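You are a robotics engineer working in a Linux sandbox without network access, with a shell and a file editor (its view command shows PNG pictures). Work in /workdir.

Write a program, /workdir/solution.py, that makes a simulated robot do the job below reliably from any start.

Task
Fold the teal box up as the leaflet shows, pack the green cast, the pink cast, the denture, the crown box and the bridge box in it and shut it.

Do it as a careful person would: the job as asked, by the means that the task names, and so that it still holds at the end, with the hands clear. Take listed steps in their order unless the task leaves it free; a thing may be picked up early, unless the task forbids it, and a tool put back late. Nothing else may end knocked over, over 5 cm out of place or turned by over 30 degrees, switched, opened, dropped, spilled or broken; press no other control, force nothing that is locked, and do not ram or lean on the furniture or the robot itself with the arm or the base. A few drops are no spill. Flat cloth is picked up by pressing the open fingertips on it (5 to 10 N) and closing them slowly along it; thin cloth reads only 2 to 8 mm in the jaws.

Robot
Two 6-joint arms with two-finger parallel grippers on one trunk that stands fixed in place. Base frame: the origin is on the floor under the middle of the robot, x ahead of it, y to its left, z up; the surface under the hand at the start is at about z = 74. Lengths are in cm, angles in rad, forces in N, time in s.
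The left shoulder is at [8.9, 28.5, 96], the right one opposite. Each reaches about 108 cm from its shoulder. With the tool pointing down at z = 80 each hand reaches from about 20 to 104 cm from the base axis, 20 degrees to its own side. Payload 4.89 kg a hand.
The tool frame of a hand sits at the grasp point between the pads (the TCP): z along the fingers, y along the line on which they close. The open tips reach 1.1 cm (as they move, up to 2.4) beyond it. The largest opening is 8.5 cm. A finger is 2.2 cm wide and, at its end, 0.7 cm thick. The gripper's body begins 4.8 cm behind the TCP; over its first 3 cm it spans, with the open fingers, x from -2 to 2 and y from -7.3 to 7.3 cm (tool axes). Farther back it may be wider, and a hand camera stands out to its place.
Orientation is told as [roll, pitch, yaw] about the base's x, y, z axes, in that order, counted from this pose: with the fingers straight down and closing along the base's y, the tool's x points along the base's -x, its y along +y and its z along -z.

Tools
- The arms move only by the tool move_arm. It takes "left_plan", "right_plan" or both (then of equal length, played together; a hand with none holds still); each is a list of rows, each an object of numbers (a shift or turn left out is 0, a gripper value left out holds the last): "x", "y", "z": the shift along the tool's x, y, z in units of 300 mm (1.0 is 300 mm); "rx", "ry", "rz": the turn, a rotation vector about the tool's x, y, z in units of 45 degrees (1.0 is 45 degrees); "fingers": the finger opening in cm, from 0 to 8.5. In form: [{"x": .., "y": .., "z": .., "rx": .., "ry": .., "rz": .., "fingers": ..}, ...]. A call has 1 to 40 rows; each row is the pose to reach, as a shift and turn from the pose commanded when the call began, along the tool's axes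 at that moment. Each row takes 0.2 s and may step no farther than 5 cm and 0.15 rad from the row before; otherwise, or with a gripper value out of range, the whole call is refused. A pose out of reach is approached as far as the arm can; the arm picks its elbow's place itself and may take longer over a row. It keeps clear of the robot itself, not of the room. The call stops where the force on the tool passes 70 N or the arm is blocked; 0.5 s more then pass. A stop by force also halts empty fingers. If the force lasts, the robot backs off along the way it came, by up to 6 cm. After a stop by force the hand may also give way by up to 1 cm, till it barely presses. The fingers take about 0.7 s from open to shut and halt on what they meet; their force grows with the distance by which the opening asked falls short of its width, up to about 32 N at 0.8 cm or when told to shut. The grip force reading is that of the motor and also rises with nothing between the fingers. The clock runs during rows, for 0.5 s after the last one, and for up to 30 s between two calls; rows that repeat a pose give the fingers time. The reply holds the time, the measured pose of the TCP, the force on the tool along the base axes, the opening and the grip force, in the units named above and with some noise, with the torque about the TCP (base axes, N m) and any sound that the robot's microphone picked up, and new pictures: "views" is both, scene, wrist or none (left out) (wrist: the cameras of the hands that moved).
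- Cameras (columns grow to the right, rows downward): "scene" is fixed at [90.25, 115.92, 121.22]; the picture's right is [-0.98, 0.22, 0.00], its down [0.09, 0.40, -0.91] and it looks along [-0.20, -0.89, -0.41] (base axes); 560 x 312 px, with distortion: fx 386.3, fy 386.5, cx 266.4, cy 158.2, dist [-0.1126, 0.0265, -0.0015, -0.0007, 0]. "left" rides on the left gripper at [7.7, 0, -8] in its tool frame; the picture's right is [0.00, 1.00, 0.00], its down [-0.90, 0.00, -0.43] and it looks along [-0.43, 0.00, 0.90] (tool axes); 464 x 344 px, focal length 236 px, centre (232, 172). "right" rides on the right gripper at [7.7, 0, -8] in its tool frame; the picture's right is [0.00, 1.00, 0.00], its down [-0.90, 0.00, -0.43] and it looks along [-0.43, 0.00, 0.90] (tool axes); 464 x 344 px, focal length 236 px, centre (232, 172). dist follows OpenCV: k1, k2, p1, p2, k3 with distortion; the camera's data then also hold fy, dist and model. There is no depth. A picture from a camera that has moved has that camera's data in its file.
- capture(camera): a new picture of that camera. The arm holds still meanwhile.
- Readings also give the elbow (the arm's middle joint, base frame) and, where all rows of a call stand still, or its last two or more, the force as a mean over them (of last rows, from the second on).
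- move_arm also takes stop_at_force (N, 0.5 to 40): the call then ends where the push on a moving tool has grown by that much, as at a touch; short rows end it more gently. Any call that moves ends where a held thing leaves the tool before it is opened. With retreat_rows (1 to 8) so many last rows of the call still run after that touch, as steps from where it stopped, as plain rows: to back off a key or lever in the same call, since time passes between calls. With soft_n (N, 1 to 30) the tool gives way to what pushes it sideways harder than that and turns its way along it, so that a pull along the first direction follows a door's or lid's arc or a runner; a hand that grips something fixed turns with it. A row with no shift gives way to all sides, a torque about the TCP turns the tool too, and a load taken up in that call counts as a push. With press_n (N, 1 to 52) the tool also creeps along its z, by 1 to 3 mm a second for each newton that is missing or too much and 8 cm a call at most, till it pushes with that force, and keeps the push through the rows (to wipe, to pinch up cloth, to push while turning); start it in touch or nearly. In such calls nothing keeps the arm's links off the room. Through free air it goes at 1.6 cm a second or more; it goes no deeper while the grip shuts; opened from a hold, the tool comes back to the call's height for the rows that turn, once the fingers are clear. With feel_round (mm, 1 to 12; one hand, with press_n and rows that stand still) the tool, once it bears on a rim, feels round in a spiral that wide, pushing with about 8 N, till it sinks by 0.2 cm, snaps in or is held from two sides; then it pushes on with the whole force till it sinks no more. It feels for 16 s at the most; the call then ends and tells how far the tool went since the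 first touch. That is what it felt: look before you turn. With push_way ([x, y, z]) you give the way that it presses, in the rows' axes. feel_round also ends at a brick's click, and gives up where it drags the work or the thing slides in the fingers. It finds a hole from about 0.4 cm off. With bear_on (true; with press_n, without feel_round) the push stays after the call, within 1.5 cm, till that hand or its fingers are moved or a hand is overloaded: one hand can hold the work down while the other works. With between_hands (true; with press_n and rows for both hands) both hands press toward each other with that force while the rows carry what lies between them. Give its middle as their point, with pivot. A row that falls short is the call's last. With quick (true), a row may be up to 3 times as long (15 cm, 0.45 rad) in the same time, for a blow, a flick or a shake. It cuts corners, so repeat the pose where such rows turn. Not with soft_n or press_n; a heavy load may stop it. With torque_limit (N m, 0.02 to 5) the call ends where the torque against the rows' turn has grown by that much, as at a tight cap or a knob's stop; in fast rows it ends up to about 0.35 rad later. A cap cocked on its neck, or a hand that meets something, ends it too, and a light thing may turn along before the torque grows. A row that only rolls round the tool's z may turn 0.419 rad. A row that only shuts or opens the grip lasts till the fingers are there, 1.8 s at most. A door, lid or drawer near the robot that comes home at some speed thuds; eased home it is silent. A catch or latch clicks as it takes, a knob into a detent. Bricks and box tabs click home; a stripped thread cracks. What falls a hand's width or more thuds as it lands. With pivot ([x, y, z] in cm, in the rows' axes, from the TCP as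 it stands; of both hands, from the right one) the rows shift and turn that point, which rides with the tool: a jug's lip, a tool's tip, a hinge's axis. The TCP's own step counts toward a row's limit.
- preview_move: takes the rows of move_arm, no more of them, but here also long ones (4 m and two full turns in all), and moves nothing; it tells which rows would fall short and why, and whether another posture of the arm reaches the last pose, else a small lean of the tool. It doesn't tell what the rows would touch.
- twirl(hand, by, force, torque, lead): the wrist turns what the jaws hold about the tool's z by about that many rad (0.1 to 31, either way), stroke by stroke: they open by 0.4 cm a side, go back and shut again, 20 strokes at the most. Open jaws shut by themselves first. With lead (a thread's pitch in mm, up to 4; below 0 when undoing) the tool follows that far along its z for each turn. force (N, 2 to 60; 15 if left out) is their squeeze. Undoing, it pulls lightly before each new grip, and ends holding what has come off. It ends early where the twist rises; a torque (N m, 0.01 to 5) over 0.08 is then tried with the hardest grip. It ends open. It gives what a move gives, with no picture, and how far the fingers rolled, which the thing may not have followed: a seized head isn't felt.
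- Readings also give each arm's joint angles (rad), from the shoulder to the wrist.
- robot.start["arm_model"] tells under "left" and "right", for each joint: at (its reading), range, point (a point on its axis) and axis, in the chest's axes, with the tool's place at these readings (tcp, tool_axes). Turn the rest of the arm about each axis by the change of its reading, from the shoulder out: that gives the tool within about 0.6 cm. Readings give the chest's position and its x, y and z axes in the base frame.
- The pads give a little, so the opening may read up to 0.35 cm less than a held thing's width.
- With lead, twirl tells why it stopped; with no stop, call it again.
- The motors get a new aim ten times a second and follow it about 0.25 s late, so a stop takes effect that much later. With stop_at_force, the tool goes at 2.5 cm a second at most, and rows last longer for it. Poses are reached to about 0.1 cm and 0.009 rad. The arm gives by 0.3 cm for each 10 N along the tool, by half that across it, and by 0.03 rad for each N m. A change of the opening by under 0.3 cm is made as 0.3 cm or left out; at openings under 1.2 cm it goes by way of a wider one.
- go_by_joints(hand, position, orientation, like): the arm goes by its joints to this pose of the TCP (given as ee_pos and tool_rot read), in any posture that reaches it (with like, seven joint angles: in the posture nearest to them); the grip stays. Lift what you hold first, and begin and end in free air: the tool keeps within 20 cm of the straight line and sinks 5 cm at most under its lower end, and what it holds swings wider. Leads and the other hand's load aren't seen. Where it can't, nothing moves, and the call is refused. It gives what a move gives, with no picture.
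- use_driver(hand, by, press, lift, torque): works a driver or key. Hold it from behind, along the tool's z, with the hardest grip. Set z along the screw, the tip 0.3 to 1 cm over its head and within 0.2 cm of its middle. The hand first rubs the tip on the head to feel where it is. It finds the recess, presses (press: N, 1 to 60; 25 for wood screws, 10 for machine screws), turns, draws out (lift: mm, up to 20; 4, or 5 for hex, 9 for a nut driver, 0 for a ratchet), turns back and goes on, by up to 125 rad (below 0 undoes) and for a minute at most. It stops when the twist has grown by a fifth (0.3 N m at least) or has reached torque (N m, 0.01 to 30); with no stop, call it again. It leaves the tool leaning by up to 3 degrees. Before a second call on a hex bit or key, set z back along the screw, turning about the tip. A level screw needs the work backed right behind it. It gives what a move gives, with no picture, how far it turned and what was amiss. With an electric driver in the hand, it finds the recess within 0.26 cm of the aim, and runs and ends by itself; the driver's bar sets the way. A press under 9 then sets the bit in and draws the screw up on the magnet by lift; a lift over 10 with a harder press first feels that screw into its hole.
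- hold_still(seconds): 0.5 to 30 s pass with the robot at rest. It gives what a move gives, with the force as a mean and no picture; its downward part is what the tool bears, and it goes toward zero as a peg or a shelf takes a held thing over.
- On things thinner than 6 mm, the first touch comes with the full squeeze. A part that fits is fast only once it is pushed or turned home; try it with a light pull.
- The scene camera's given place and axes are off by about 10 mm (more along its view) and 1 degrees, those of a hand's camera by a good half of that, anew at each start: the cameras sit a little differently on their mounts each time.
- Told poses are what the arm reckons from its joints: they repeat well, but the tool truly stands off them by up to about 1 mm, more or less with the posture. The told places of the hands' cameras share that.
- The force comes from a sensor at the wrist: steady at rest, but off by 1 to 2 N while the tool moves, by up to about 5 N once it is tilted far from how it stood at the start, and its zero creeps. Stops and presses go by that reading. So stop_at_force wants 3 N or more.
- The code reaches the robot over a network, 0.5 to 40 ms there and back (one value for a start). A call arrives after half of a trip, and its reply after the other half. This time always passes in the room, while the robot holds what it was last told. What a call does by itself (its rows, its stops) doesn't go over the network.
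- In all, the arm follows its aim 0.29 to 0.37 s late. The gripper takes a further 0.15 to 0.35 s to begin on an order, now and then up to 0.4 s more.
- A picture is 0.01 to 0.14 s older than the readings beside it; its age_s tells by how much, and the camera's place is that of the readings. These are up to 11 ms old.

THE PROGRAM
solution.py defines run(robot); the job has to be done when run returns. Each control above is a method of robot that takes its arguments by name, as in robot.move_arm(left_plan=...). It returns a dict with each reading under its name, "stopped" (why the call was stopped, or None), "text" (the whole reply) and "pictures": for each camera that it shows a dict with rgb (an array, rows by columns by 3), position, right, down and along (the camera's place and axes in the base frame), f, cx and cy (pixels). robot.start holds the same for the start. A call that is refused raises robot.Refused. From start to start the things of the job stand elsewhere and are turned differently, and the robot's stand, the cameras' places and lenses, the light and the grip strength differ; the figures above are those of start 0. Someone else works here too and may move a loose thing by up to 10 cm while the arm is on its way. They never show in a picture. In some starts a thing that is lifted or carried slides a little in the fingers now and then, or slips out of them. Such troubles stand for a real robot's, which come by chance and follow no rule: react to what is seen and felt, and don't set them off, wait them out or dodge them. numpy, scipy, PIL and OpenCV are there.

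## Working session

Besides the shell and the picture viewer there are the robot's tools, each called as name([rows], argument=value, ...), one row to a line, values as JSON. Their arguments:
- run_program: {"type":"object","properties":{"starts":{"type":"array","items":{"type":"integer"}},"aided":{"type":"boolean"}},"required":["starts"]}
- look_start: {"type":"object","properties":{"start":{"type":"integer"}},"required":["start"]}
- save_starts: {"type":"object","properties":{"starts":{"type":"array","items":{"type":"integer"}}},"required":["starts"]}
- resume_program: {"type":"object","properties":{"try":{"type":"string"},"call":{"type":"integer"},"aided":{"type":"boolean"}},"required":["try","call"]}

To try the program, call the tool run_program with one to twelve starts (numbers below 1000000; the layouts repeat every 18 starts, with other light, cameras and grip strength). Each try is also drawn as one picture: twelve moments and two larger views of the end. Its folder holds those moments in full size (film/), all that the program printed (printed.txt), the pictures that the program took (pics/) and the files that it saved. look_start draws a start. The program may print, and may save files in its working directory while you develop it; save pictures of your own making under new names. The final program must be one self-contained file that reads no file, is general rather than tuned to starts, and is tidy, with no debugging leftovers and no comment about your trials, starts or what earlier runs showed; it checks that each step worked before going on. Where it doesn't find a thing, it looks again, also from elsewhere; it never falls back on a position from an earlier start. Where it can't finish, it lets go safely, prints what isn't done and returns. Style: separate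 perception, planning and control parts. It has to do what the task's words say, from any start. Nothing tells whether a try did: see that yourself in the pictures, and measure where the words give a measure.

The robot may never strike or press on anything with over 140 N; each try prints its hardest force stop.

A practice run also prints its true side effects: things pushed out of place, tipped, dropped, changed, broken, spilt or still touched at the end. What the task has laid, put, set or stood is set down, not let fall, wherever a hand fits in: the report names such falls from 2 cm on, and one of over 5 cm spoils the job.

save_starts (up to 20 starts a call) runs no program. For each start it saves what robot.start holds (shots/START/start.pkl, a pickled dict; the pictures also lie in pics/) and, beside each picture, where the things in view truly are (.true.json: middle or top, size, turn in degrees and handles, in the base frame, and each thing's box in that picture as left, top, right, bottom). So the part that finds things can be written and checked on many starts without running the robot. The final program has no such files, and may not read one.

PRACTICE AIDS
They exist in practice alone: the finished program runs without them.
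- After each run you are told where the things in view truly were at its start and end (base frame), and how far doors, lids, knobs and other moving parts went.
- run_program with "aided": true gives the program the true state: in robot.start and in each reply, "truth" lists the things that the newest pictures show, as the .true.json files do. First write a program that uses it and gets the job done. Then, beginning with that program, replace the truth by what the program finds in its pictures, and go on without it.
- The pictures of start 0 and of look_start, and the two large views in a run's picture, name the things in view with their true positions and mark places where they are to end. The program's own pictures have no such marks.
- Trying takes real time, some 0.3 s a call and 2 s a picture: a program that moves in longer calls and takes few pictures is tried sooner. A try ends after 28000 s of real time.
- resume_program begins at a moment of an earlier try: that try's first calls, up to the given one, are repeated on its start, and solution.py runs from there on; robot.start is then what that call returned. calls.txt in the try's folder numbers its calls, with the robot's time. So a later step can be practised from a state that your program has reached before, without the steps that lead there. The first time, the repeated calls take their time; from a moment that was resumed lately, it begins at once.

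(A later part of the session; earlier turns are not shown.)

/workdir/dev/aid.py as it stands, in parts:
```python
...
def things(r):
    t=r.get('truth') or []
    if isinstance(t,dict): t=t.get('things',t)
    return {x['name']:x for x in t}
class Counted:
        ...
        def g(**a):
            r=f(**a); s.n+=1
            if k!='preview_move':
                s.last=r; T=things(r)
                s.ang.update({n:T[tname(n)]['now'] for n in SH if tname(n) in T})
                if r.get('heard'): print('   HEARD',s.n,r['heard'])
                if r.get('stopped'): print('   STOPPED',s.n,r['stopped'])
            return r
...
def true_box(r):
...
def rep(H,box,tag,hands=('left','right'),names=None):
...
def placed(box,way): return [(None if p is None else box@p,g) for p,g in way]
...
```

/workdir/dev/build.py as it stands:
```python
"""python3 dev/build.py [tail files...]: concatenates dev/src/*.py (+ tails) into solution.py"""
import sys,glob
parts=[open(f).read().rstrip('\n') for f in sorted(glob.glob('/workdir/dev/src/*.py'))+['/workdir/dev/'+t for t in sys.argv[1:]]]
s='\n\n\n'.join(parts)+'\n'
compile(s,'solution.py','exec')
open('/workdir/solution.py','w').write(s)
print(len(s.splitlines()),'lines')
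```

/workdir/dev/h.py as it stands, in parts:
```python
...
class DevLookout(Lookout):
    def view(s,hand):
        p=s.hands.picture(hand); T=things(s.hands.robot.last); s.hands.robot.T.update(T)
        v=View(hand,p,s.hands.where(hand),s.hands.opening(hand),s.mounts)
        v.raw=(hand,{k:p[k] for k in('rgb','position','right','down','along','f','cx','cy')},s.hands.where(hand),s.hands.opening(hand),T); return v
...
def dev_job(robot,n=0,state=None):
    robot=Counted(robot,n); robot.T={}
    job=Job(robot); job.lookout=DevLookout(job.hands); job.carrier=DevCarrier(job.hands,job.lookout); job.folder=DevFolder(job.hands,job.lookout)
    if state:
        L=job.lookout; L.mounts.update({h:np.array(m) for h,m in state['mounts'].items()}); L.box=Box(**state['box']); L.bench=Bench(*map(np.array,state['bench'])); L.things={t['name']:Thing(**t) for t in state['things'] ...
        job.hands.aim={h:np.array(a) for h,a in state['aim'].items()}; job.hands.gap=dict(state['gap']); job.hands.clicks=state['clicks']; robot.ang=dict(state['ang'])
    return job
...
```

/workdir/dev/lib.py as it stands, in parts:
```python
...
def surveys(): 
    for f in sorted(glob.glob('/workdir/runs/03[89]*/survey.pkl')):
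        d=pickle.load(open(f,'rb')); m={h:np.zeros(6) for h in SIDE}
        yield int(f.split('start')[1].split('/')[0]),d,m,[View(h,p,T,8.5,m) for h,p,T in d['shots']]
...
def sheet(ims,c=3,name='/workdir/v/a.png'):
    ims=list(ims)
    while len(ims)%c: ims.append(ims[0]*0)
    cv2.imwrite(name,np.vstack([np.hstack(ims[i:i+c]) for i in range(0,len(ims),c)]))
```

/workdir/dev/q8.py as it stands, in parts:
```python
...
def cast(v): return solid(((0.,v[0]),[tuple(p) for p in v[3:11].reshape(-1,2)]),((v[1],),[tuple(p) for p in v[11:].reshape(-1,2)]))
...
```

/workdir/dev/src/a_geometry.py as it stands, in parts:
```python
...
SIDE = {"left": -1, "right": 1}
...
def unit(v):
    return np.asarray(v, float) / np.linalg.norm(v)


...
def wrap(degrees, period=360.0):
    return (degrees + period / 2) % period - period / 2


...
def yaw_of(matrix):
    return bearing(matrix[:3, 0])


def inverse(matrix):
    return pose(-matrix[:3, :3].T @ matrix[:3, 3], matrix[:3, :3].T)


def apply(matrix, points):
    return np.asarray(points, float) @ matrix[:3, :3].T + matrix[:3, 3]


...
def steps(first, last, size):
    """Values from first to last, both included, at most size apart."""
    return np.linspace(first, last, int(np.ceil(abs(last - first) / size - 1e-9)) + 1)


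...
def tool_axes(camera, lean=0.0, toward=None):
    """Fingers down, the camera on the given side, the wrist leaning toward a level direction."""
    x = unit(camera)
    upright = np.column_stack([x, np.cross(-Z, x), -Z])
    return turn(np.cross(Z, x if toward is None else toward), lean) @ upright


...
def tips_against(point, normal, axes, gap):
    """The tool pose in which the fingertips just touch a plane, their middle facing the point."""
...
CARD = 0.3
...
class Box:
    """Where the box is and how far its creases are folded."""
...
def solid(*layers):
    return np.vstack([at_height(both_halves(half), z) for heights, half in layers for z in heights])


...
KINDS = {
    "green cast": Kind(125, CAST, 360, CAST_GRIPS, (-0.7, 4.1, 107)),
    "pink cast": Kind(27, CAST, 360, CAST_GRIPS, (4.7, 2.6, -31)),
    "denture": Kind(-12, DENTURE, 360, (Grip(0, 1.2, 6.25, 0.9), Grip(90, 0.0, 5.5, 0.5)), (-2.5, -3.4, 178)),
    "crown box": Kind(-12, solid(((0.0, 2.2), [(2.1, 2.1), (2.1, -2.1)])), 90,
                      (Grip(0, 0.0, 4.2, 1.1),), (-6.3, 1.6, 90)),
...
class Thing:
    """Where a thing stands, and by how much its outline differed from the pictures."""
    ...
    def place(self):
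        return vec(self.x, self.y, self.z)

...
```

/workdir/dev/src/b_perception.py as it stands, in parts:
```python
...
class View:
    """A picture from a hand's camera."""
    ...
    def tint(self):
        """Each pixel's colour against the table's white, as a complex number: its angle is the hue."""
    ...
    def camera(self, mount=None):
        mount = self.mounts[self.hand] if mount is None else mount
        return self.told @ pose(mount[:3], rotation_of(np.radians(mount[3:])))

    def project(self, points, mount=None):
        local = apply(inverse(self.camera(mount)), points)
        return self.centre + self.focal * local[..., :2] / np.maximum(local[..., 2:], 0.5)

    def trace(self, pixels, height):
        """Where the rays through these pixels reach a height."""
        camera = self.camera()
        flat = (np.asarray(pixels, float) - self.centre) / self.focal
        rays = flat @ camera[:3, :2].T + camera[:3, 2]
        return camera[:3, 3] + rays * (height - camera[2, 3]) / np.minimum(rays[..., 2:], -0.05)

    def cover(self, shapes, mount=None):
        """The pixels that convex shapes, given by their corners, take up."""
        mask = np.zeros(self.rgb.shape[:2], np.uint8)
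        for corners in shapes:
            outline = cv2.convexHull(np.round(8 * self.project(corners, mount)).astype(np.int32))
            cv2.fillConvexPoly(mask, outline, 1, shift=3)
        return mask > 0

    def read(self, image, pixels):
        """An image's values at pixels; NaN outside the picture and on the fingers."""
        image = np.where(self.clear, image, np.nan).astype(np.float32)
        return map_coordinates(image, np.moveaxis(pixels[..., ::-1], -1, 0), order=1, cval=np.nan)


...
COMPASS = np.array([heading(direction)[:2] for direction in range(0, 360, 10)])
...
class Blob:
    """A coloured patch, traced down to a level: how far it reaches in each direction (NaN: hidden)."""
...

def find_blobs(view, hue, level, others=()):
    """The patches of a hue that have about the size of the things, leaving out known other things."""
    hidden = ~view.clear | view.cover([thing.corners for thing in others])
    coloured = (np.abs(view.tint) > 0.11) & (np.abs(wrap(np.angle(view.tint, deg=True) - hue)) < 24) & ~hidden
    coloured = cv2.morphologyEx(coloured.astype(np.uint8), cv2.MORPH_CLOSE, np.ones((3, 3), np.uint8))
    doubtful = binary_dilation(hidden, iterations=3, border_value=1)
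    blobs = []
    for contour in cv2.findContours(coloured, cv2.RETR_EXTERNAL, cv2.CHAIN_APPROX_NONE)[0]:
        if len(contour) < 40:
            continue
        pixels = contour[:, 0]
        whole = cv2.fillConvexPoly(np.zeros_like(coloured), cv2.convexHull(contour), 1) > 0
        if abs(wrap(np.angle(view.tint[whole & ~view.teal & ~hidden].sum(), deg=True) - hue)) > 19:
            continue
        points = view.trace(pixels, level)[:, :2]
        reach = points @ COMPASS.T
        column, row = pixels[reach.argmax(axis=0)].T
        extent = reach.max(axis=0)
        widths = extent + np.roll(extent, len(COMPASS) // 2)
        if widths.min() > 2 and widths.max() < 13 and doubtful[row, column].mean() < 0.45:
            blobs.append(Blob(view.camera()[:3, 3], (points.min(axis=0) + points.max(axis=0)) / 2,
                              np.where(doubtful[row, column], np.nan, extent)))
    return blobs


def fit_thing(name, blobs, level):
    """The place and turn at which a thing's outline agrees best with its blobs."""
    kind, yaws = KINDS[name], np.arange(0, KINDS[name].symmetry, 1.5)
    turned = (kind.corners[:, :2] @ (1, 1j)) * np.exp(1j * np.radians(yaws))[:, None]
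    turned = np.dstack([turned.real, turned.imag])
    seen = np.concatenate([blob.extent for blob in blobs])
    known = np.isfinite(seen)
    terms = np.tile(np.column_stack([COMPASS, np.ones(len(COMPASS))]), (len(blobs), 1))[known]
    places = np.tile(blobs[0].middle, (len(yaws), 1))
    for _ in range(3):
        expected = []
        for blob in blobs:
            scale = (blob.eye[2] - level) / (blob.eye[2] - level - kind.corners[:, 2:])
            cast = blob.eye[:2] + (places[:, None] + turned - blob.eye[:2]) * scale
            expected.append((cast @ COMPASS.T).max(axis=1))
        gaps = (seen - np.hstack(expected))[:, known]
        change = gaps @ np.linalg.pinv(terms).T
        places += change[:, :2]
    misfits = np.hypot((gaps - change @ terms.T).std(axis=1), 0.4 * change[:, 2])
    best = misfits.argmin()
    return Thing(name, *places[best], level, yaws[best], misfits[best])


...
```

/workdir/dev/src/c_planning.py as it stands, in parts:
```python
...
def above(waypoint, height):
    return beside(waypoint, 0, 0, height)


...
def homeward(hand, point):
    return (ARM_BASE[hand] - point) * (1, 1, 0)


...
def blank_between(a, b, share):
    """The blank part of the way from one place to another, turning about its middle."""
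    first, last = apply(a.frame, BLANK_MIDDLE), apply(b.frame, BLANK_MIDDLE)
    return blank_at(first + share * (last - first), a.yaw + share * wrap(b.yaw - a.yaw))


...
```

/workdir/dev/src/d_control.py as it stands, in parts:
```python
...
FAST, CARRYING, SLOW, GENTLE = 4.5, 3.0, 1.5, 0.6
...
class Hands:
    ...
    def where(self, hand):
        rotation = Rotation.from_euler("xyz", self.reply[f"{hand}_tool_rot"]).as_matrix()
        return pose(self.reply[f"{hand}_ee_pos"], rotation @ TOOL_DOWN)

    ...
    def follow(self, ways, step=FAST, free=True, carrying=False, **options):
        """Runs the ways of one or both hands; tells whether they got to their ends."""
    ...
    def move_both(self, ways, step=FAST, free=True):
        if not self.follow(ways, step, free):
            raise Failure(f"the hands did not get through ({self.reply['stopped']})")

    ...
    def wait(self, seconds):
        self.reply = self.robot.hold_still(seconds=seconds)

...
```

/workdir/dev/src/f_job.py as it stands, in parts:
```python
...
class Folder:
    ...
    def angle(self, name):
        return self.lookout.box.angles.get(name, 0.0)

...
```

resume_program(try="runs/040_start6", call=171, aided=true)

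```text
start 6: the program ran to its end; ended at 332 s after 49 calls; force stops 0; side effects: none; picture: runs/041_start6/film.png
truly, at the start (base frame, cm): teal box middle [83.1, 30.0, 74.1], turned 148.0 degrees; green cast middle [111.5, 49.6, 75.3], turned 36.0 degrees; teal box inside top [83.1, 29.9, 74.3], turned 148.0 degrees; pink cast middle [106.8, 60.3, 75.3], turned 71.0 degrees; denture middle [64.3, -11.4, 75.0], turned 49.0 degrees; crown box middle [45.4, 8.5, 75.1], turned 133.0 degrees; bridge box middle [48.6, -0.4, 75.1], turned 35.0 degrees; teal box lid flap middle [66.8, 3.4, 74.1], turned to 0.0 degrees (shut 90.0, open 0.0); teal box right side middle [72.6, 36.5, 74.1], turned to 0.0 degrees (shut 90.0, open 0.0); teal box right back ear middle [66.9, 27.4, 74.1], turned to 0.0 degrees (shut 90.0, open 0.0); teal box lid middle [72.0, 11.9, 74.1], turned to 0.0 degrees (shut 90.0, open 0.0); teal box right front ear middle [78.2, 45.7, 74.1], turned to -0.0 degrees (shut 90.0, open 0.0); teal box right lid wing middle [62.2, 17.5, 74.1], turned to 0.0 degrees (shut 90.0, open 0.0); teal box left lid wing middle [81.4, 5.6, 74.1], turned to 0.0 degrees (shut 90.0, open 0.0)
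truly, at the end (base frame, cm): teal box middle [55.3, 6.4, 74.2], turned -72.0 degrees; green cast middle [111.5, 49.6, 75.3], turned 36.0 degrees; teal box inside top [55.4, 6.5, 74.3], turned -72.0 degrees; pink cast middle [106.8, 60.3, 75.3], turned 71.0 degrees; denture middle [80.4, -30.8, 75.0], turned 122.0 degrees; crown box middle [85.2, -21.2, 75.1], turned 34.0 degrees; bridge box middle [70.3, -35.9, 75.1], turned 35.0 degrees; teal box left back ear middle [61.6, 21.5, 74.2], turned to 0.0 degrees (shut 90.0, open 0.0); teal box right side middle [59.2, -5.4, 74.2], turned to 0.0 degrees (shut 90.0, open 0.0); teal box left side middle [51.4, 18.2, 74.1], turned to -0.0 degrees (shut 90.0, open 0.0); teal box right front ear middle [48.9, -8.7, 74.2], turned to 0.0 degrees (shut 90.0, open 0.0); teal box right back ear middle [69.4, -2.0, 74.2], turned to 0.0 degrees (shut 90.0, open 0.0); teal box back wall middle [65.7, 9.8, 74.2], turned to -0.0 degrees (shut 90.0, open 0.0); teal box left lid wing middle [72.3, 23.9, 74.2], turned to 0.1 degrees (shut 90.0, open 0.0); teal box front wall middle [44.9, 3.0, 74.2], turned to 0.0 degrees (shut 90.0, open 0.0); teal box wall top middle [42.0, 2.0, 74.2], turned to 0.1 degrees (shut 90.0, open 0.0)
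truly, parts that move: teal box lid flap turns from 90 (shut) to 0 (open) degrees: 0 at the start, 0 to 0 on the way, 0 at the end; teal box right side turns from 90 (shut) to 0 (open) degrees: 0 at the start, 0 to 0 on the way, 0 at the end; teal box right back ear turns from 90 (shut) to 0 (open) degrees: 0 at the start, 0 to 0 on the way, 0 at the end; teal box lid turns from 90 (shut) to 0 (open) degrees: 0 at the start, 0 to 0 on the way, 0 at the end; teal box right front ear turns from 90 (shut) to 0 (open) degrees: -0 at the start, -0 to -0 on the way, 0 at the end; teal box right lid wing turns from 90 (shut) to 0 (open) degrees: 0 at the start, 0 to 0.1 on the way, 0.1 at the end; teal box left lid wing turns from 90 (shut) to 0 (open) degrees: 0 at the start, 0 to 0.1 on the way, 0.1 at the end; teal box front wall turns from 90 (shut) to 0 (open) degrees: -0 at the start, -0 to -0 on the way, 0 at the end
.17 |r [ 9.54 -2.46  0.12] F[-0.3 -2.7  5.5] M[-18.   4.   0.] g3.99 | 
== -0.9 1.5 [ 52.6  -0.2 -60.1] Box(x=56, y=8, yaw=-76, angles={})
[197] pressed t=298 box 0.00,0.01,-0.0 z74.1 tl0 |l [-10.53   6.7    0.56] F[-5.8  3.3 15.9] M[29. 39.  3.] g4.13 |r [10.69 -0.36  0.5 ] F[ 4.4  1.5 12.3] M[  3. -25.   0.] g3.99 | 
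[198] moved t=300 box 0.71,-0.91,1.9 z74.1 tl0 |l [-10.35   6.44   0.15] F[-0.2 -2.6  7.1] M[-9. 10.  0.] g4.17 |r [10.69 -0.48  0.37] F[ 6.2 -1.8 10.6] M[ -6. -21.  -2.] g3.99 | 
[199] moved t=302 box 0.84,-1.19,2.2 z74.1 tl0 |l [-10.38   6.47   0.18] F[ 0.7 -1.8  5.5] M[-8.  6. -4.] g4.17 |r [10.61 -0.47  0.18] F[ 3.7 -1.8  6.3] M[ 0. -5. -3.] g4.03 | 
[200] moved t=304 box 1.17,-1.42,2.9 z74.1 tl0 |l [-10.33   6.48   0.17] F[ 0.9 -2.4  6.1] M[-10.  -3.   4.] g4.17 |r [10.56 -0.47  0.2 ] F[1.7 0.7 5.3] M[-2. -5.  2.] g3.99 | 
== -0.9 0.6 [ 54.9   6.5 -73.1] Box(x=54, y=0, yaw=-56, angles={})
[206] pressed t=311 box -0.01,-0.00,-0.0 z74.1 tl0 |l [-10.3    7.53   0.52] F[-4.7  3.4 13.4] M[22. 35.  2.] g4.13 |r [10.35 -1.08  0.53] F[ 5.1  1.  13. ] M[-11. -29.  -1.] g3.95 | 
[207] moved t=313 box -0.96,0.26,-3.2 z74.1 tl0 |l [-10.31   7.72   0.68] F[-4.4  6.8 16.7] M[28. 50. -4.] g4.13 |r [10.14 -1.19  0.11] F[-0.5  0.1  4.7] M[-8.  4.  2.] g3.99 | 
[208] moved t=315 box -1.16,0.42,-4.0 z74.1 tl0 |l [-10.22   7.71   0.72] F[-3.7  6.6 17.3] M[37. 35. -6.] g4.13 |r [10.04 -1.18  0.14] F[-0.6  0.4  3.6] M[-13.  12.   4.] g3.99 | 
[209] moved t=317 box -1.45,0.53,-4.9 z74.2 tl0 |l [-10.18   7.62   0.7 ] F[-2.   7.2 17.8] M[38. 47. -7.] g4.13 |r [10.06 -1.16  0.14] F[-1.3  1.   4. ] M[-11.   6.   3.] g3.99 | 
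== -0.4 0.6 [ 53.5   1.3 -60.2] Box(x=56, y=8, yaw=-76, angles={})
[215] pressed t=324 box 0.00,0.00,0.0 z74.1 tl0 |l [-10.5    6.45   0.71] F[-2.1  0.   7.6] M[17. 11.  5.] g4.03 |r [10.5  -0.39  0.65] F[ 0.7 -0.4  5.3] M[-5. -6.  0.] g3.88 | 
[216] moved t=326 box 0.70,-0.56,2.0 z74.2 tl0 |l [-10.47   6.39   0.5 ] F[ 1.2 -1.7  1.7] M[ 7. 11.  4.] g4.03 |r [10.62 -0.4   0.65] F[ 3.  -0.1  6. ] M[-7. -5. -1.] g3.92 | 
[217] moved t=328 box 1.11,-0.86,3.2 z74.1 tl0 |l [-10.45   6.43   0.48] F[ 0.1 -1.   2.4] M[3. 1. 0.] g4.09 |r [10.62 -0.43  0.68] F[ 3.8 -0.9  6.5] M[-1. -9. -2.] g3.92 | 
[218] moved t=330 box 1.46,-1.09,4.5 z74.1 tl0 |l [-10.48   6.43   0.5 ] F[ 0.4 -0.5  2.3] M[-4.  1. -4.] g4.03 |r [10.56 -0.36  0.65] F[ 3.1 -0.6  5.8] M[-8. -9. -2.] g3.92 | 
.
.
.
.
.
.
.
.
.
.
.
.
.
.
.
.
.
.
.
.
.
.
.
.
.
.
.
.
.
.
.
.
.
.
.
.
.
.
.
.
```

```bash
cd /workdir; cat > dev/u2.py <<'E'
def pp(blank, goal, gap):
    halfway = blank_between(blank, goal, 0.5)
    middle = apply(halfway.frame, (0, 3, 0))
    home = unit(sum(unit(homeward(hand, middle)) for hand in SIDE))
    def pressing(hand, sideways):
        outward = SIDE[hand] * np.cross(Z, home)
        axes = tool_axes(outward, 1.0 * sideways)
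        return inverse(halfway.frame) @ tips_against(middle + sideways * outward + CARD * Z, Z, axes, gap), gap
    return {hand: pressing(hand, 11.0) for hand in SIDE}
def run(robot):
    job=dev_job(robot,171); H=job.hands; L=job.lookout
    H.wait(.5); L.view('left'); L.view('right'); H.wait(.5)
    A,B=Box(54,0,-56),Box(56,8,-86)
    for depth,step,gap,press,goal in((-.5,SLOW,0.,None,A),(-.5,SLOW,0.,None,B),(-.2,SLOW,0.,15,A),(-.2,3,0.,25,B),(-.2,SLOW,8.5,15,A),(-.2,SLOW,8.5,15,B)):
        L.view('left'); F=true_box(H.robot.last); blank=Box(F[0,3],F[1,3],yaw_of(F)); points=pp(blank,goal,gap)
        print('==',depth,step,gap,press,np.round([blank.x,blank.y,blank.yaw],1),goal)
        def ways(box,*hs): return {h:placed(box.frame,[above(p,z) for z in hs]) for h,p in points.items()}
        H.move_both(ways(blank,20,4)); H.move_both(ways(blank,.3),SLOW)
        o=dict(press_n=press,push_way=[float(v) for v in H.aim['left'][:3,:3].T@-Z]) if press else {}
        H.move_both(ways(blank,depth,depth,depth),SLOW,free=False); rep(H,blank.frame,'pressed')
        boxes=[blank_between(blank,goal,s) for s in steps(0,1,.07)]
        H.follow({h:[ways(b,depth)[h][0] for b in boxes[:1]*4+boxes+boxes[-1:]] for h in points},step,free=False,**o); rep(H,boxes[-1].frame,'moved')
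        for h in SIDE: H.aim[h]=H.where(h)
        H.move_both(ways(goal,1),SLOW); H.move_both(ways(goal,20))
    print('.\n'*40)
E
python3 dev/build.py aid.py h.py u2.py
```

```text
2138 lines
```

resume_program(try="runs/040_start6", call=171, aided=true)

```text
start 6: the program ran to its end; ended at 343 s after 48 calls; force stops 0; side effects: none; picture: runs/042_start6/film.png
truly, at the start (base frame, cm): teal box middle [83.1, 30.0, 74.1], turned 148.0 degrees; green cast middle [111.5, 49.6, 75.3], turned 36.0 degrees; teal box inside top [83.1, 29.9, 74.3], turned 148.0 degrees; pink cast middle [106.8, 60.3, 75.3], turned 71.0 degrees; denture middle [64.3, -11.4, 75.0], turned 49.0 degrees; crown box middle [45.4, 8.5, 75.1], turned 133.0 degrees; bridge box middle [48.6, -0.4, 75.1], turned 35.0 degrees; teal box lid flap middle [66.8, 3.4, 74.1], turned to 0.0 degrees (shut 90.0, open 0.0); teal box right side middle [72.6, 36.5, 74.1], turned to 0.0 degrees (shut 90.0, open 0.0); teal box right back ear middle [66.9, 27.4, 74.1], turned to 0.0 degrees (shut 90.0, open 0.0); teal box lid middle [72.0, 11.9, 74.1], turned to 0.0 degrees (shut 90.0, open 0.0); teal box right front ear middle [78.2, 45.7, 74.1], turned to -0.0 degrees (shut 90.0, open 0.0); teal box right lid wing middle [62.2, 17.5, 74.1], turned to 0.0 degrees (shut 90.0, open 0.0); teal box left lid wing middle [81.4, 5.6, 74.1], turned to 0.0 degrees (shut 90.0, open 0.0)
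truly, at the end (base frame, cm): teal box middle [55.5, 7.4, 74.2], turned -81.0 degrees; green cast middle [111.5, 49.6, 75.3], turned 36.0 degrees; teal box inside top [55.7, 7.5, 74.3], turned -81.0 degrees; pink cast middle [106.8, 60.3, 75.3], turned 71.0 degrees; denture middle [80.4, -30.8, 75.0], turned 122.0 degrees; crown box middle [85.2, -21.2, 75.1], turned 34.0 degrees; bridge box middle [70.3, -35.9, 75.1], turned 35.0 degrees; teal box right side middle [57.4, -4.9, 74.2], turned to 0.0 degrees (shut 90.0, open 0.0); teal box left back ear middle [64.3, 21.3, 74.2], turned to 0.0 degrees (shut 90.0, open 0.0); teal box left side middle [53.7, 19.7, 74.2], turned to 0.0 degrees (shut 90.0, open 0.0); teal box right back ear middle [68.0, -3.2, 74.2], turned to 0.4 degrees (shut 90.0, open 0.0); teal box right front ear middle [46.7, -6.4, 74.2], turned to 0.1 degrees (shut 90.0, open 0.0); teal box back wall middle [66.3, 9.1, 74.2], turned to -0.0 degrees (shut 90.0, open 0.0); teal box left lid wing middle [75.3, 21.9, 74.2], turned to 0.1 degrees (shut 90.0, open 0.0); teal box front wall middle [44.7, 5.8, 74.2], turned to 0.1 degrees (shut 90.0, open 0.0); teal box wall top middle [41.7, 5.3, 74.2], turned to 0.1 degrees (shut 90.0, open 0.0)
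truly, parts that move: teal box lid flap turns from 90 (shut) to 0 (open) degrees: 0 at the start, 0 to 0 on the way, 0 at the end; teal box right side turns from 90 (shut) to 0 (open) degrees: 0 at the start, 0 to 0 on the way, 0 at the end; teal box right back ear turns from 90 (shut) to 0 (open) degrees: 0 at the start, 0 to 0.4 on the way, 0.4 at the end; teal box lid turns from 90 (shut) to 0 (open) degrees: 0 at the start, 0 to 0 on the way, -0 at the end; teal box right front ear turns from 90 (shut) to 0 (open) degrees: -0 at the start, -0 to 0.1 on the way, 0.1 at the end; teal box right lid wing turns from 90 (shut) to 0 (open) degrees: 0 at the start, 0 to 0 on the way, 0 at the end; teal box left lid wing turns from 90 (shut) to 0 (open) degrees: 0 at the start, 0 to 0.1 on the way, 0.1 at the end; teal box left back ear turns from 90 (shut) to 0 (open) degrees: -0 at the start, -0 to 0.1 on the way, 0 at the end
  -5.] g0.00 | 
== -0.5 1.5 0.0 None [ 53.3   0.1 -59.1] Box(x=56, y=8, yaw=-86, angles={})
[186] pressed t=286 box -0.00,0.02,-0.0 z74.1 tl0 |l [-10.6    5.69   0.48] F[ 0.8 -3.1 12. ] M[-5.  1.  2.] g0.00 |r [10.65  0.35  0.42] F[-0.5 -1.4  8.9] M[-7.  3.  0.] g0.00 | 
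[187] moved t=291 box 0.99,-0.28,3.7 z74.1 tl0 |l [-10.57   5.61   0.49] F[ 1.6 -3.7 12.4] M[-11.   8.   0.] g0.00 |r [10.82  0.37  0.42] F[4.5 1.4 8.7] M[ 3. -7.  1.] g0.00 | 
== -0.2 1.5 0.0 15 [ 55.8   7.1 -82.6] Box(x=54, y=0, yaw=-56, angles={})
[193] pressed t=298 box 0.00,0.00,0.0 z74.1 tl0 |l [-10.5    6.32   0.51] F[ 0.3 -1.1  4.6] M[-9.  9.  0.] g0.00 |r [10.49 -0.28  0.44] F[ 0.2 -0.1  3.6] M[-11.   0.   1.] g0.00 | 
[194] moved t=302 box -0.79,0.81,-4.6 z74.1 tl0 |l [-10.43   6.68   0.47] F[-1.3  6.5 14.9] M[15. 17. -5.] g0.00 |r [10.36 -0.3   0.41] F[-3.8 -3.3 14.8] M[-5.  5. -2.] g0.00 | 
== -0.2 3 0.0 25 [ 54.2   1.  -60. ] Box(x=56, y=8, yaw=-86, angles={})
[200] pressed t=309 box 0.00,0.00,-0.0 z74.1 tl0 |l [-10.66   5.5    0.5 ] F[ 1.5 -1.3  5.4] M[-7.  0.  1.] g0.00 |r [10.71  0.48  0.45] F[ 0.3 -0.1  3. ] M[-9. 11.  3.] g0.00 | 
[201] moved t=314 box 0.96,0.02,4.1 z74.1 tl0 |l [-10.54   5.4    0.46] F[ 3.3 -8.2 24.4] M[-12.  14.   1.] g0.00 |r [11.05  0.87  0.37] F[11.4  4.9 24.3] M[  5. -30.   3.] g0.00 | 
== -0.2 1.5 8.5 15 [ 55.9   7.5 -83.7] Box(x=54, y=0, yaw=-56, angles={})
[207] pressed t=321 box 0.00,0.01,-0.0 z74.1 tl0 |l [-10.5    6.2    0.49] F[-0.6 -0.7  5.4] M[-2.  2.  4.] g8.57 |r [10.53 -0.18  0.47] F[ 0.8 -0.4  4.3] M[-13.   7.   6.] g8.50 | 
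[208] moved t=326 box -0.69,0.75,-5.0 z74.1 tl0 |l [-10.41   6.55   0.38] F[-0.8  6.1 14.3] M[35.  5.  2.] g8.68 |r [10.44 -0.15  0.14] F[-4.9 -0.7 14.8] M[-28.   1. -15.] g8.79 | 
   STOPPED 209 stopped in row 1 (left hand): the held thing left the tool; the commanded pose is now the measured one
== -0.2 1.5 8.5 15 [ 54.1   0.8 -60.4] Box(x=56, y=8, yaw=-86, angles={})
[215] pressed t=334 box 0.00,0.00,-0.0 z74.1 tl0 |l [-10.71   5.52   0.5 ] F[-0.3 -1.1  5.9] M[4. 8. 3.] g8.57 |r [10.75  0.43  0.49] F[0.5 0.2 2.2] M[-8. 10.  5.] g8.50 | 
[216] moved t=339 box 0.78,-0.49,5.2 z74.1 tl0 |l [-10.61   5.45   0.42] F[ 4.4 -5.5 15.8] M[-32.  21.  30.] g8.68 |r [10.88  0.65  0.28] F[ 5.2  2.7 14.3] M[ 16. -18.  -3.] g8.68 | 
   STOPPED 217 stopped in row 1 (right hand): the held thing left the tool; the commanded pose is now the measured one
.
.
.
.
.
.
.
.
.
.
.
.
.
.
.
.
.
.
.
.
.
.
.
.
.
.
.
.
.
.
.
.
.
.
.
.
.
.
.
.
```

```bash
cd /workdir; grep -v '^\.$' runs/042_start6/printed.txt | cut -c1-200
```

```text
== -0.5 1.5 0.0 None [ 51.9   0.3 -64.4] Box(x=54, y=0, yaw=-56, angles={})
[179] pressed t=274 box 0.00,0.00,0.0 z74.1 tl0 |l [-9.66  8.25  0.46] F[-1.  -2.3 12. ] M[-1. 14.  2.] g0.00 |r [ 9.57 -2.31  0.43] F[-0.  -2.3 10. ] M[-7.  8. -1.] g0.00 | 
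[180] moved t=278 box -0.50,-0.53,-3.4 z74.1 tl0 |l [-9.62  8.33  0.5 ] F[-2.5  1.6 12.3] M[8. 7. 0.] g0.00 |r [ 9.46 -2.39  0.43] F[-1.3 -4.3  9.5] M[-19.   2.  -5.] g0.00 | 
== -0.5 1.5 0.0 None [ 53.3   0.1 -59.1] Box(x=56, y=8, yaw=-86, angles={})
[186] pressed t=286 box -0.00,0.02,-0.0 z74.1 tl0 |l [-10.6    5.69   0.48] F[ 0.8 -3.1 12. ] M[-5.  1.  2.] g0.00 |r [10.65  0.35  0.42] F[-0.5 -1.4  8.9] M[-7.  3.  0.] g0.00 | 
[187] moved t=291 box 0.99,-0.28,3.7 z74.1 tl0 |l [-10.57   5.61   0.49] F[ 1.6 -3.7 12.4] M[-11.   8.   0.] g0.00 |r [10.82  0.37  0.42] F[4.5 1.4 8.7] M[ 3. -7.  1.] g0.00 | 
== -0.2 1.5 0.0 15 [ 55.8   7.1 -82.6] Box(x=54, y=0, yaw=-56, angles={})
[193] pressed t=298 box 0.00,0.00,0.0 z74.1 tl0 |l [-10.5    6.32   0.51] F[ 0.3 -1.1  4.6] M[-9.  9.  0.] g0.00 |r [10.49 -0.28  0.44] F[ 0.2 -0.1  3.6] M[-11.   0.   1.] g0.00 | 
[194] moved t=302 box -0.79,0.81,-4.6 z74.1 tl0 |l [-10.43   6.68   0.47] F[-1.3  6.5 14.9] M[15. 17. -5.] g0.00 |r [10.36 -0.3   0.41] F[-3.8 -3.3 14.8] M[-5.  5. -2.] g0.00 | 
== -0.2 3 0.0 25 [ 54.2   1.  -60. ] Box(x=56, y=8, yaw=-86, angles={})
[200] pressed t=309 box 0.00,0.00,-0.0 z74.1 tl0 |l [-10.66   5.5    0.5 ] F[ 1.5 -1.3  5.4] M[-7.  0.  1.] g0.00 |r [10.71  0.48  0.45] F[ 0.3 -0.1  3. ] M[-9. 11.  3.] g0.00 | 
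[201] moved t=314 box 0.96,0.02,4.1 z74.1 tl0 |l [-10.54   5.4    0.46] F[ 3.3 -8.2 24.4] M[-12.  14.   1.] g0.00 |r [11.05  0.87  0.37] F[11.4  4.9 24.3] M[  5. -30.   3.] g0.00 | 
== -0.2 1.5 8.5 15 [ 55.9   7.5 -83.7] Box(x=54, y=0, yaw=-56, angles={})
[207] pressed t=321 box 0.00,0.01,-0.0 z74.1 tl0 |l [-10.5    6.2    0.49] F[-0.6 -0.7  5.4] M[-2.  2.  4.] g8.57 |r [10.53 -0.18  0.47] F[ 0.8 -0.4  4.3] M[-13.   7.   6.] g8.50 | 
[208] moved t=326 box -0.69,0.75,-5.0 z74.1 tl0 |l [-10.41   6.55   0.38] F[-0.8  6.1 14.3] M[35.  5.  2.] g8.68 |r [10.44 -0.15  0.14] F[-4.9 -0.7 14.8] M[-28.   1. -15.] g8.79 | 
   STOPPED 209 stopped in row 1 (left hand): the held thing left the tool; the commanded pose is now the measured one
== -0.2 1.5 8.5 15 [ 54.1   0.8 -60.4] Box(x=56, y=8, yaw=-86, angles={})
[215] pressed t=334 box 0.00,0.00,-0.0 z74.1 tl0 |l [-10.71   5.52   0.5 ] F[-0.3 -1.1  5.9] M[4. 8. 3.] g8.57 |r [10.75  0.43  0.49] F[0.5 0.2 2.2] M[-8. 10.  5.] g8.50 | 
[216] moved t=339 box 0.78,-0.49,5.2 z74.1 tl0 |l [-10.61   5.45   0.42] F[ 4.4 -5.5 15.8] M[-32.  21.  30.] g8.68 |r [10.88  0.65  0.28] F[ 5.2  2.7 14.3] M[ 16. -18.  -3.] g8.68 | 
   STOPPED 217 stopped in row 1 (right hand): the held thing left the tool; the commanded pose is now the measured one
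```

```bash
cd /workdir; cat >> dev/lib.py <<'E'
def logs(pattern,tags=None):
    for f in sorted(glob.glob('/workdir/runs/'+pattern+'/log.pkl')):
        with open(f,'rb') as fh:
            while True:
                try: d=pickle.load(fh)
                except EOFError: break
                if tags and d['tag'] not in tags: continue
                d['run']=f.split('/')[-2]; d['V']=[View(h,p,T,g,d['mounts']) for h,p,T,g,_ in d['views']]; d['T']={}
                for v in d['views']: d['T'].update(v[4])
                yield d
def true_thing(T,name):
    t=T.get(name); return None if t is None else Thing(name,*t['centre'][:2],t['foot_top_z'][0],t['yaw'])
def crop(view,thing,r=50,s=3,extra=None):
    im=view.rgb.astype(np.uint8)[:,:,::-1].copy()
    c=view.project(thing.place+Z).round().astype(int)
    big=cv2.resize(im,None,fx=s,fy=s,interpolation=cv2.INTER_CUBIC)
    if extra is not None:
        cs,_=cv2.findContours(cv2.resize(extra.astype(np.uint8),None,fx=s,fy=s,interpolation=0),cv2.RETR_LIST,1); cv2.drawContours(big,cs,-1,(0,255,0),1)
    big=cv2.copyMakeBorder(big,300*s,300*s,300*s,300*s,0); x,y=(np.clip(c,-200,600)+300)*s
    return big[y-r*s:y+r*s,x-r*s:x+r*s]
E
cat > dev/r1.py <<'E'
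exec(open('/workdir/dev/lib.py').read())
ims=[]
for d in logs('040_*',['spot']):
    if d['name']!='denture' or 'denture' not in d['T']: continue
    v=d['V'][0]; t=true_thing(d['T'],'denture')
    col=(np.abs(v.tint) > 0.11) & (np.abs(wrap(np.angle(v.tint, deg=True) - KINDS['denture'].hue)) < 24)
    ims.append(crop(v,t,50,2,col))
sheet(ims[:6]+ims[20:32],6)
E
python3 dev/r1.py
```

```text
(no output)
```

View /workdir/v/a.png

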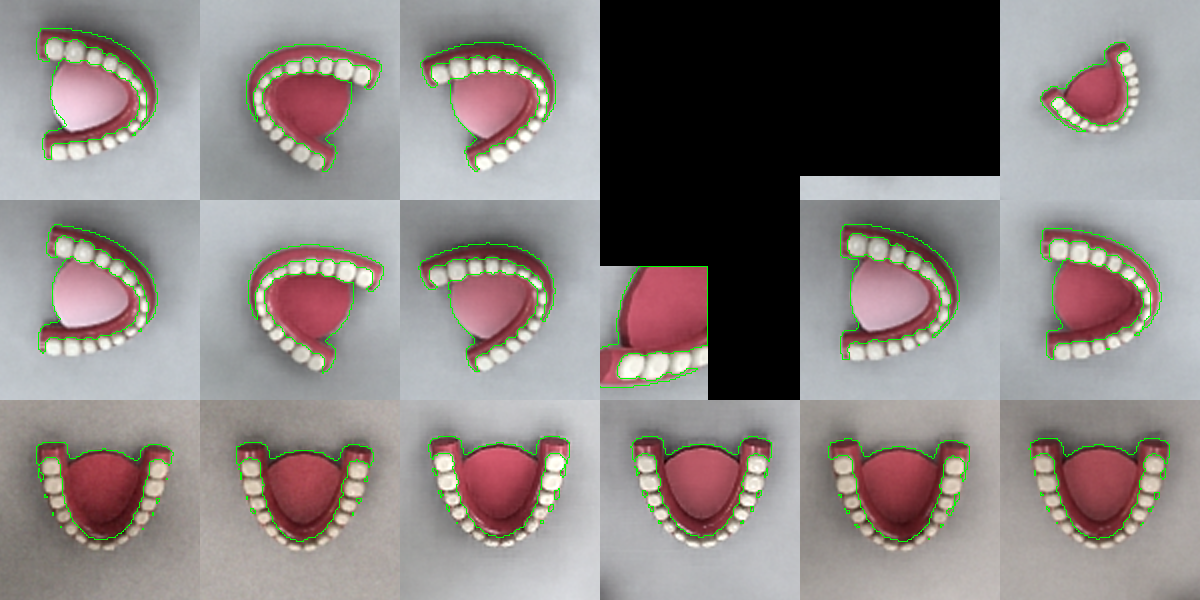

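```bash
cd /workdir; cat > dev/r2.py <<'E'
exec(open('/workdir/dev/lib.py').read())
def grown(v,t):
    col=((np.abs(v.tint) > 0.11) & (np.abs(wrap(np.angle(v.tint, deg=True) - KINDS['denture'].hue)) < 24)&v.clear)
    col&=binary_dilation(v.cover([t.corners]),iterations=8)
    if not col.any(): return col
    whole=cv2.fillConvexPoly(np.zeros(col.shape,np.uint8),cv2.convexHull(np.argwhere(col)[:,::-1].astype(np.int32)),1)
    dist=cv2.distanceTransform(1-whole,cv2.DIST_L2,3)*np.linalg.norm(v.camera()[:3,3]-t.place)/v.focal
    light=cv2.GaussianBlur(v.rgb[...,0],(0,0),.8)
    ground=np.percentile(light[(dist>1.0)&(dist<1.8)],85)
    return col|((dist<1.0)&(light>1.03*ground))
ims=[]
for d in logs('040_*',['spot']):
    if d['name']!='denture' or 'denture' not in d['T']: continue
    v=d['V'][0]; t=true_thing(d['T'],'denture')
    ims.append(crop(v,t,50,2,grown(v,t)))
ims=ims[:3]+ims[20:23]+ims[26:32]
for n,d,m,V in surveys():
    T={x['name']:x for x in d['truth']} if isinstance(d['truth'],list) else d['truth']
    t=true_thing(T,'denture'); k=0
    for v in V:
        p=v.project(t.place)
        if 30<p[0]<430 and 30<p[1]<300 and v.clear[int(p[1]),int(p[0])] and k<2: ims.append(crop(v,t,25,4,grown(v,t))); k+=1
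sheet(ims[:30],6)
E
python3 dev/r2.py
```

```text
(no output)
```

View /workdir/v/a.png

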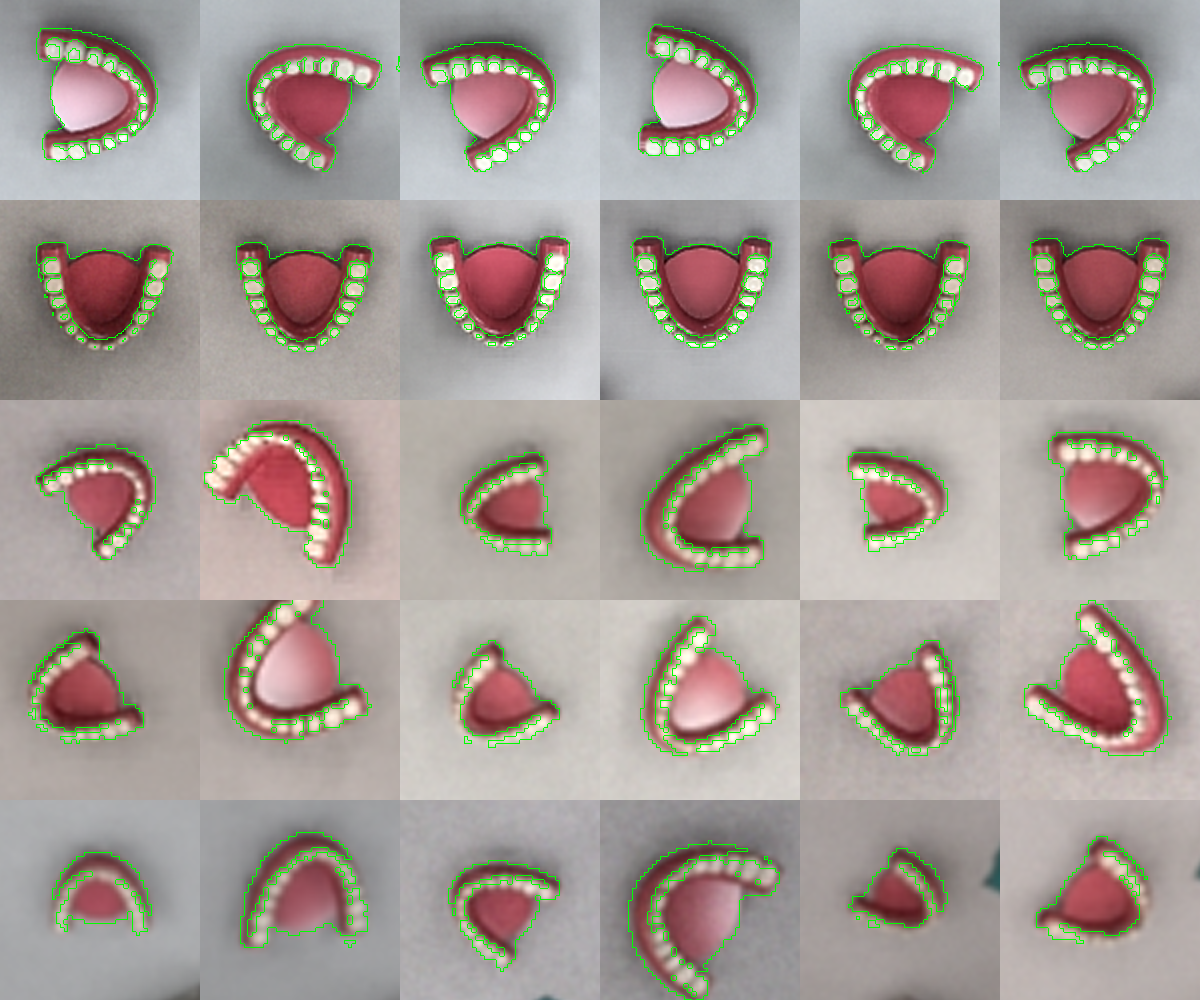

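```bash
cd /workdir; python3 - <<'E'
import re
p='dev/src/b_perception.py'; s=open(p).read()
a=s.index('def find_blobs('); b=s.index('def fit_thing(')
s=s[:a]+'''def with_teeth(view, patch, level, hidden):
    """A patch together with the small white parts that stand out along its rim."""
    middle = view.trace(np.argwhere(patch).mean(axis=0)[::-1], level)
    per_cm = view.focal / np.linalg.norm(view.camera()[:3, 3] - middle)
    distance = cv2.distanceTransform((~patch).astype(np.uint8), cv2.DIST_L2, 3) / per_cm
    light = cv2.GaussianBlur(view.rgb[..., 0], (0, 0), 0.8)
    around = cv2.morphologyEx(light, cv2.MORPH_OPEN, np.ones((int(1.1 * per_cm) | 1,) * 2, np.uint8))
    ground = np.percentile(light[(distance > 1.0) & (distance < 1.8)], 75)
    return patch | ((distance < 1.0) & (light > 1.03 * ground) & (light > 1.1 * around) & ~hidden)


def find_blobs(view, hue, level, others=()):
    """The patches of a hue that have about the size of the things, leaving out known other things."""
    hidden = ~view.clear | view.cover([thing.corners for thing in others])
    coloured = (np.abs(view.tint) > 0.11) & (np.abs(wrap(np.angle(view.tint, deg=True) - hue)) < 24) & ~hidden
    coloured = cv2.morphologyEx(coloured.astype(np.uint8), cv2.MORPH_CLOSE, np.ones((3, 3), np.uint8))
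    doubtful = binary_dilation(hidden, iterations=3, border_value=1)
    blobs = []
    for contour in cv2.findContours(coloured, cv2.RETR_EXTERNAL, cv2.CHAIN_APPROX_NONE)[0]:
        if len(contour) < 40 or not 3 < np.ptp(view.trace(contour[:, 0], level), axis=0).max() < 13:
            continue
        patch = cv2.fillConvexPoly(np.zeros_like(coloured), cv2.convexHull(contour), 1) > 0
        if abs(wrap(np.angle(view.tint[patch & ~view.teal & ~hidden].sum(), deg=True) - hue)) > 19:
            continue
        pixels = np.argwhere(with_teeth(view, patch, level, hidden))[:, ::-1]
        points = view.trace(pixels, level)[:, :2]
        reach = points @ COMPASS.T
        column, row = pixels[reach.argmax(axis=0)].T
        extent = reach.max(axis=0)
        if (extent + np.roll(extent, len(COMPASS) // 2)).min() > 2 and doubtful[row, column].mean() < 0.45:
            blobs.append(Blob(view.camera()[:3, 3], (points.min(axis=0) + points.max(axis=0)) / 2,
                              np.where(doubtful[row, column], np.nan, extent)))
    return blobs


'''+s[b:]
open(p,'w').write(s)
E
cat dev/q8.py | head -40; cat > dev/r3.py <<'E'
exec(open('/workdir/dev/lib.py').read())
# collect blobs with truth
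DATA={n:[] for n in KINDS}
def add(v,T,n,close):
    t=true_thing(T,n)
    if t is None or T[n]['tilt']>2: return
    for b in find_blobs(v,KINDS[n].hue,t.z):
        if np.linalg.norm(b.middle-t.place[:2])<3.5 and np.isfinite(b.extent).all(): DATA[n].append((b,t,close))
for d in logs('04*',['spot','calib']):
    for v in d['V']:
        for n in KINDS: add(v,d['T'],n,np.linalg.norm(v.camera()[:3,3]-true_thing(d['T'],n).place)<30 if n in d['T'] else 0)
pickle.dump({n:[(vars(b),vars(t),c) for b,t,c in L] for n,L in DATA.items()},open('/workdir/dev/blobs.pkl','wb'))
for n,L in DATA.items():
    for close in (1,0):
        E=[]
        for b,t,c in L:
            if c!=close: continue
            f=fit_thing(n,[b],t.z); E.append((f.x-t.x,f.y-t.y,wrap(f.yaw-t.yaw,KINDS[n].symmetry),f.misfit))
        E=np.abs(E); print(n,close,len(E),'med',np.median(E,0),'max',E.max(0))
E
python3 dev/r3.py
```

```text
from lib import *
C=pickle.load(open('/workdir/dev/mounts.pkl','rb'))
D={k:[] for k in KINDS}
for n,d,m,V in surveys():
    m.update(C[n][0])
    for k in KINDS:
        T=d['truth'][k]
        for v in V:
            for b in find_blobs(v,KINDS[k].hue,74):
                if np.linalg.norm(b.middle-T['centre'][:2])<3 and np.linalg.norm(b.eye-T['centre'])<60: D[k].append((b,flat_pose(*T['centre'][:2],74,T['yaw'])))
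def res(c,data):
    R=[];B=[]
    for b,F in data:
        P=apply(F,c); cast=b.eye[:2]+(P[:,:2]-b.eye[:2])*(b.eye[2]-74)/(b.eye[2]-P[:,2:]); g=b.extent-(cast@COMPASS.T).max(0); k=np.isfinite(g)
        A=np.c_[COMPASS,np.ones(36)][k]; s=np.linalg.solve(A.T@A+np.diag([3,3,6]),A.T@g[k]); R.append(np.r_[g[k]-A@s,s*np.sqrt([3,3,6])]); B.append(s)
    return np.concatenate(R),np.array(B)
for k in KINDS: r,B=res(KINDS[k].corners,D[k]); print(k,len(D[k]),r.std(),B.mean(0),B.std(0))
def cast(v): return solid(((0.,v[0]),[tuple(p) for p in v[3:11].reshape(-1,2)]),((v[1],),[tuple(p) for p in v[11:].reshape(-1,2)]))
v0=np.r_[1.,2.4,0,np.ravel([(2.5,2.9),(3.3,1.7),(2.3,-1.5),(0.1,-2.9)]),np.ravel([(2.9,2.4),(2.9,1.3),(2.1,-1.2),(.8,-2.4)])]
s=least_squares(lambda v:np.r_[res(cast(v),D['green cast']+D['pink cast'])[0],.3*(v-v0)],v0,loss='soft_l1',f_scale=.1); print(s.x,s.fun.std())
def den(v): return solid(((v[0],),[tuple(p) for p in v[2:12].reshape(-1,2)]),((v[1],),[tuple(p) for p in v[12:].reshape(-1,2)]))
h=np.ravel([(3.15,2.75),(3.1,1.2),(2.6,-0.7),(1.8,-2.0),(0.7,-2.75)]); v0=np.r_[.2,1.1,h,h]
s=least_squares(lambda v:np.r_[res(den(v),D['denture'])[0],.3*(v-v0)],v0,loss='soft_l1',f_scale=.1); print(s.x,s.fun.std())
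green cast 1 7 med [0.22 0.12 1.   0.08] max [0.37 0.21 1.5  0.09]
green cast 0 20 med [0.19 0.15 1.   0.15] max [0.48 0.36 7.5  0.24]
pink cast 1 6 med [0.18 0.13 1.   0.09] max [0.26 0.26 1.5  0.1 ]
pink cast 0 23 med [0.11 0.14 2.5  0.17] max [  0.42   1.09 114.5    0.28]
denture 1 45 med [0.37 0.27 3.   0.22] max [ 1.35  1.42 49.5   0.67]
denture 0 19 med [0.12 0.1  0.5  0.14] max [  0.43   1.78 120.     0.7 ]
crown box 1 12 med [0.07 0.08 0.75 0.08] max [0.22 0.19 1.5  0.1 ]
crown box 0 23 med [0.09 0.06 1.5  0.12] max [0.35 0.3  3.5  0.21]
bridge box 1 14 med [0.1  0.07 0.5  0.09] max [0.28 0.17 2.   0.13]
bridge box 0 15 med [0.08 0.08 1.   0.13] max [0.46 0.24 2.   0.17]
```

```bash
cd /workdir; cat > dev/r4.py <<'E'
exec(open('/workdir/dev/lib.py').read())
D={n:[(Blob(**b),Thing(**t),c) for b,t,c in L] for n,L in pickle.load(open('/workdir/dev/blobs.pkl','rb')).items()}
def res(c,data):
    R=[];B=[]
    for b,t,close in data:
        P=apply(t.frame,c); cast=b.eye[:2]+(P[:,:2]-b.eye[:2])*(b.eye[2]-t.z)/(b.eye[2]-P[:,2:]); g=b.extent-(cast@COMPASS.T).max(0); k=np.isfinite(g)
        A=np.c_[COMPASS,np.ones(36)][k]; s=np.linalg.solve(A.T@A+np.diag([6,6,20]),A.T@g[k]); R.append((1 if close else .5)*np.r_[g[k]-A@s,s*np.sqrt([6,6,20])]); B.append(s)
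    return np.concatenate(R),np.array(B)
for k in KINDS: r,B=res(KINDS[k].corners,D[k]); print(k,len(D[k]),r.std(),B.mean(0),B.std(0))
def den(v): return solid(((v[0],v[1]),[tuple(p) for p in v[3:13].reshape(-1,2)]),((v[2],),[tuple(p) for p in v[13:].reshape(-1,2)]))
h=np.array([(3.15,2.75),(3.1,1.2),(2.6,-0.7),(1.8,-2.0),(0.7,-2.75)]); v0=np.r_[.2,1.1,1.8,h.ravel(),(h*.9).ravel()]
s=least_squares(lambda v:np.r_[res(den(v),D['denture'])[0],.3*(v-v0)],v0,loss='cauchy',f_scale=.1); print(s.x,s.fun.std())
KINDS['denture']=replace(KINDS['denture'],corners=den(s.x))
for b,t,c in D['denture']:
    f=fit_thing('denture',[b],t.z); e=(f.x-t.x,f.y-t.y,wrap(f.yaw-t.yaw),f.misfit)
    if f.misfit>.16: print(c,np.round(e,2))
E
python3 dev/r4.py
```

```text
green cast 27 0.11011311847575772 [ 0.09  0.04 -0.13] [0.16 0.14 0.08]
pink cast 29 0.11660277184497292 [ 0.06  0.1  -0.13] [0.14 0.15 0.09]
denture 64 0.45475654032210533 [-0.04  0.07 -0.25] [0.35 0.34 0.16]
crown box 35 0.08298724268436099 [ 0.03  0.   -0.07] [0.11 0.08 0.03]
bridge box 29 0.09693536998181844 [-0.02  0.05 -0.11] [0.12 0.07 0.03]
[ 1.08  1.08  2.13  2.93  2.93  3.03  1.58  2.39 -0.38  1.67 -1.3   0.34 -2.19  1.72  2.25  2.24  1.07  1.79 -0.57  1.63 -1.02 -0.54 -1.91] 0.431245781816077
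True [-1.53 -0.66 37.5   0.49]
True [-0.29  0.    4.5   0.16]
True [  0.34   1.52 -31.5    0.44]
True [-1.43 -0.42 28.5   0.41]
True [-1.53 -0.67 39.    0.5 ]
True [-1.63 -0.73 42.    0.51]
True [-0.34 -0.03  4.5   0.16]
True [  0.3    1.49 -31.5    0.42]
True [-1.45 -0.44 31.5   0.42]
True [-1.55 -0.68 39.    0.5 ]
True [-1.59 -0.71 39.    0.52]
True [  0.33   1.53 -31.5    0.43]
True [-1.76 -0.96 48.    0.59]
True [  0.28   1.46 -28.5    0.42]
True [-1.75 -0.99 48.    0.59]
True [  0.37   1.55 -33.     0.44]
True [-1.4  -0.42 28.5   0.41]
True [ 0.22  1.64 32.5   0.46]
False [-0.34  0.27  2.5   0.18]
False [-0.23 -0.36 -0.5   0.17]
False [-0.24 -0.03 -0.5   0.18]
False [-0.29  2.59 33.    0.56]
False [ -1.25   0.25 109.5    0.24]
True [ 0.13  1.93 42.5   0.55]
False [-0.29 -0.13 -2.5   0.18]
False [ 0.65  0.41 11.    0.26]
```

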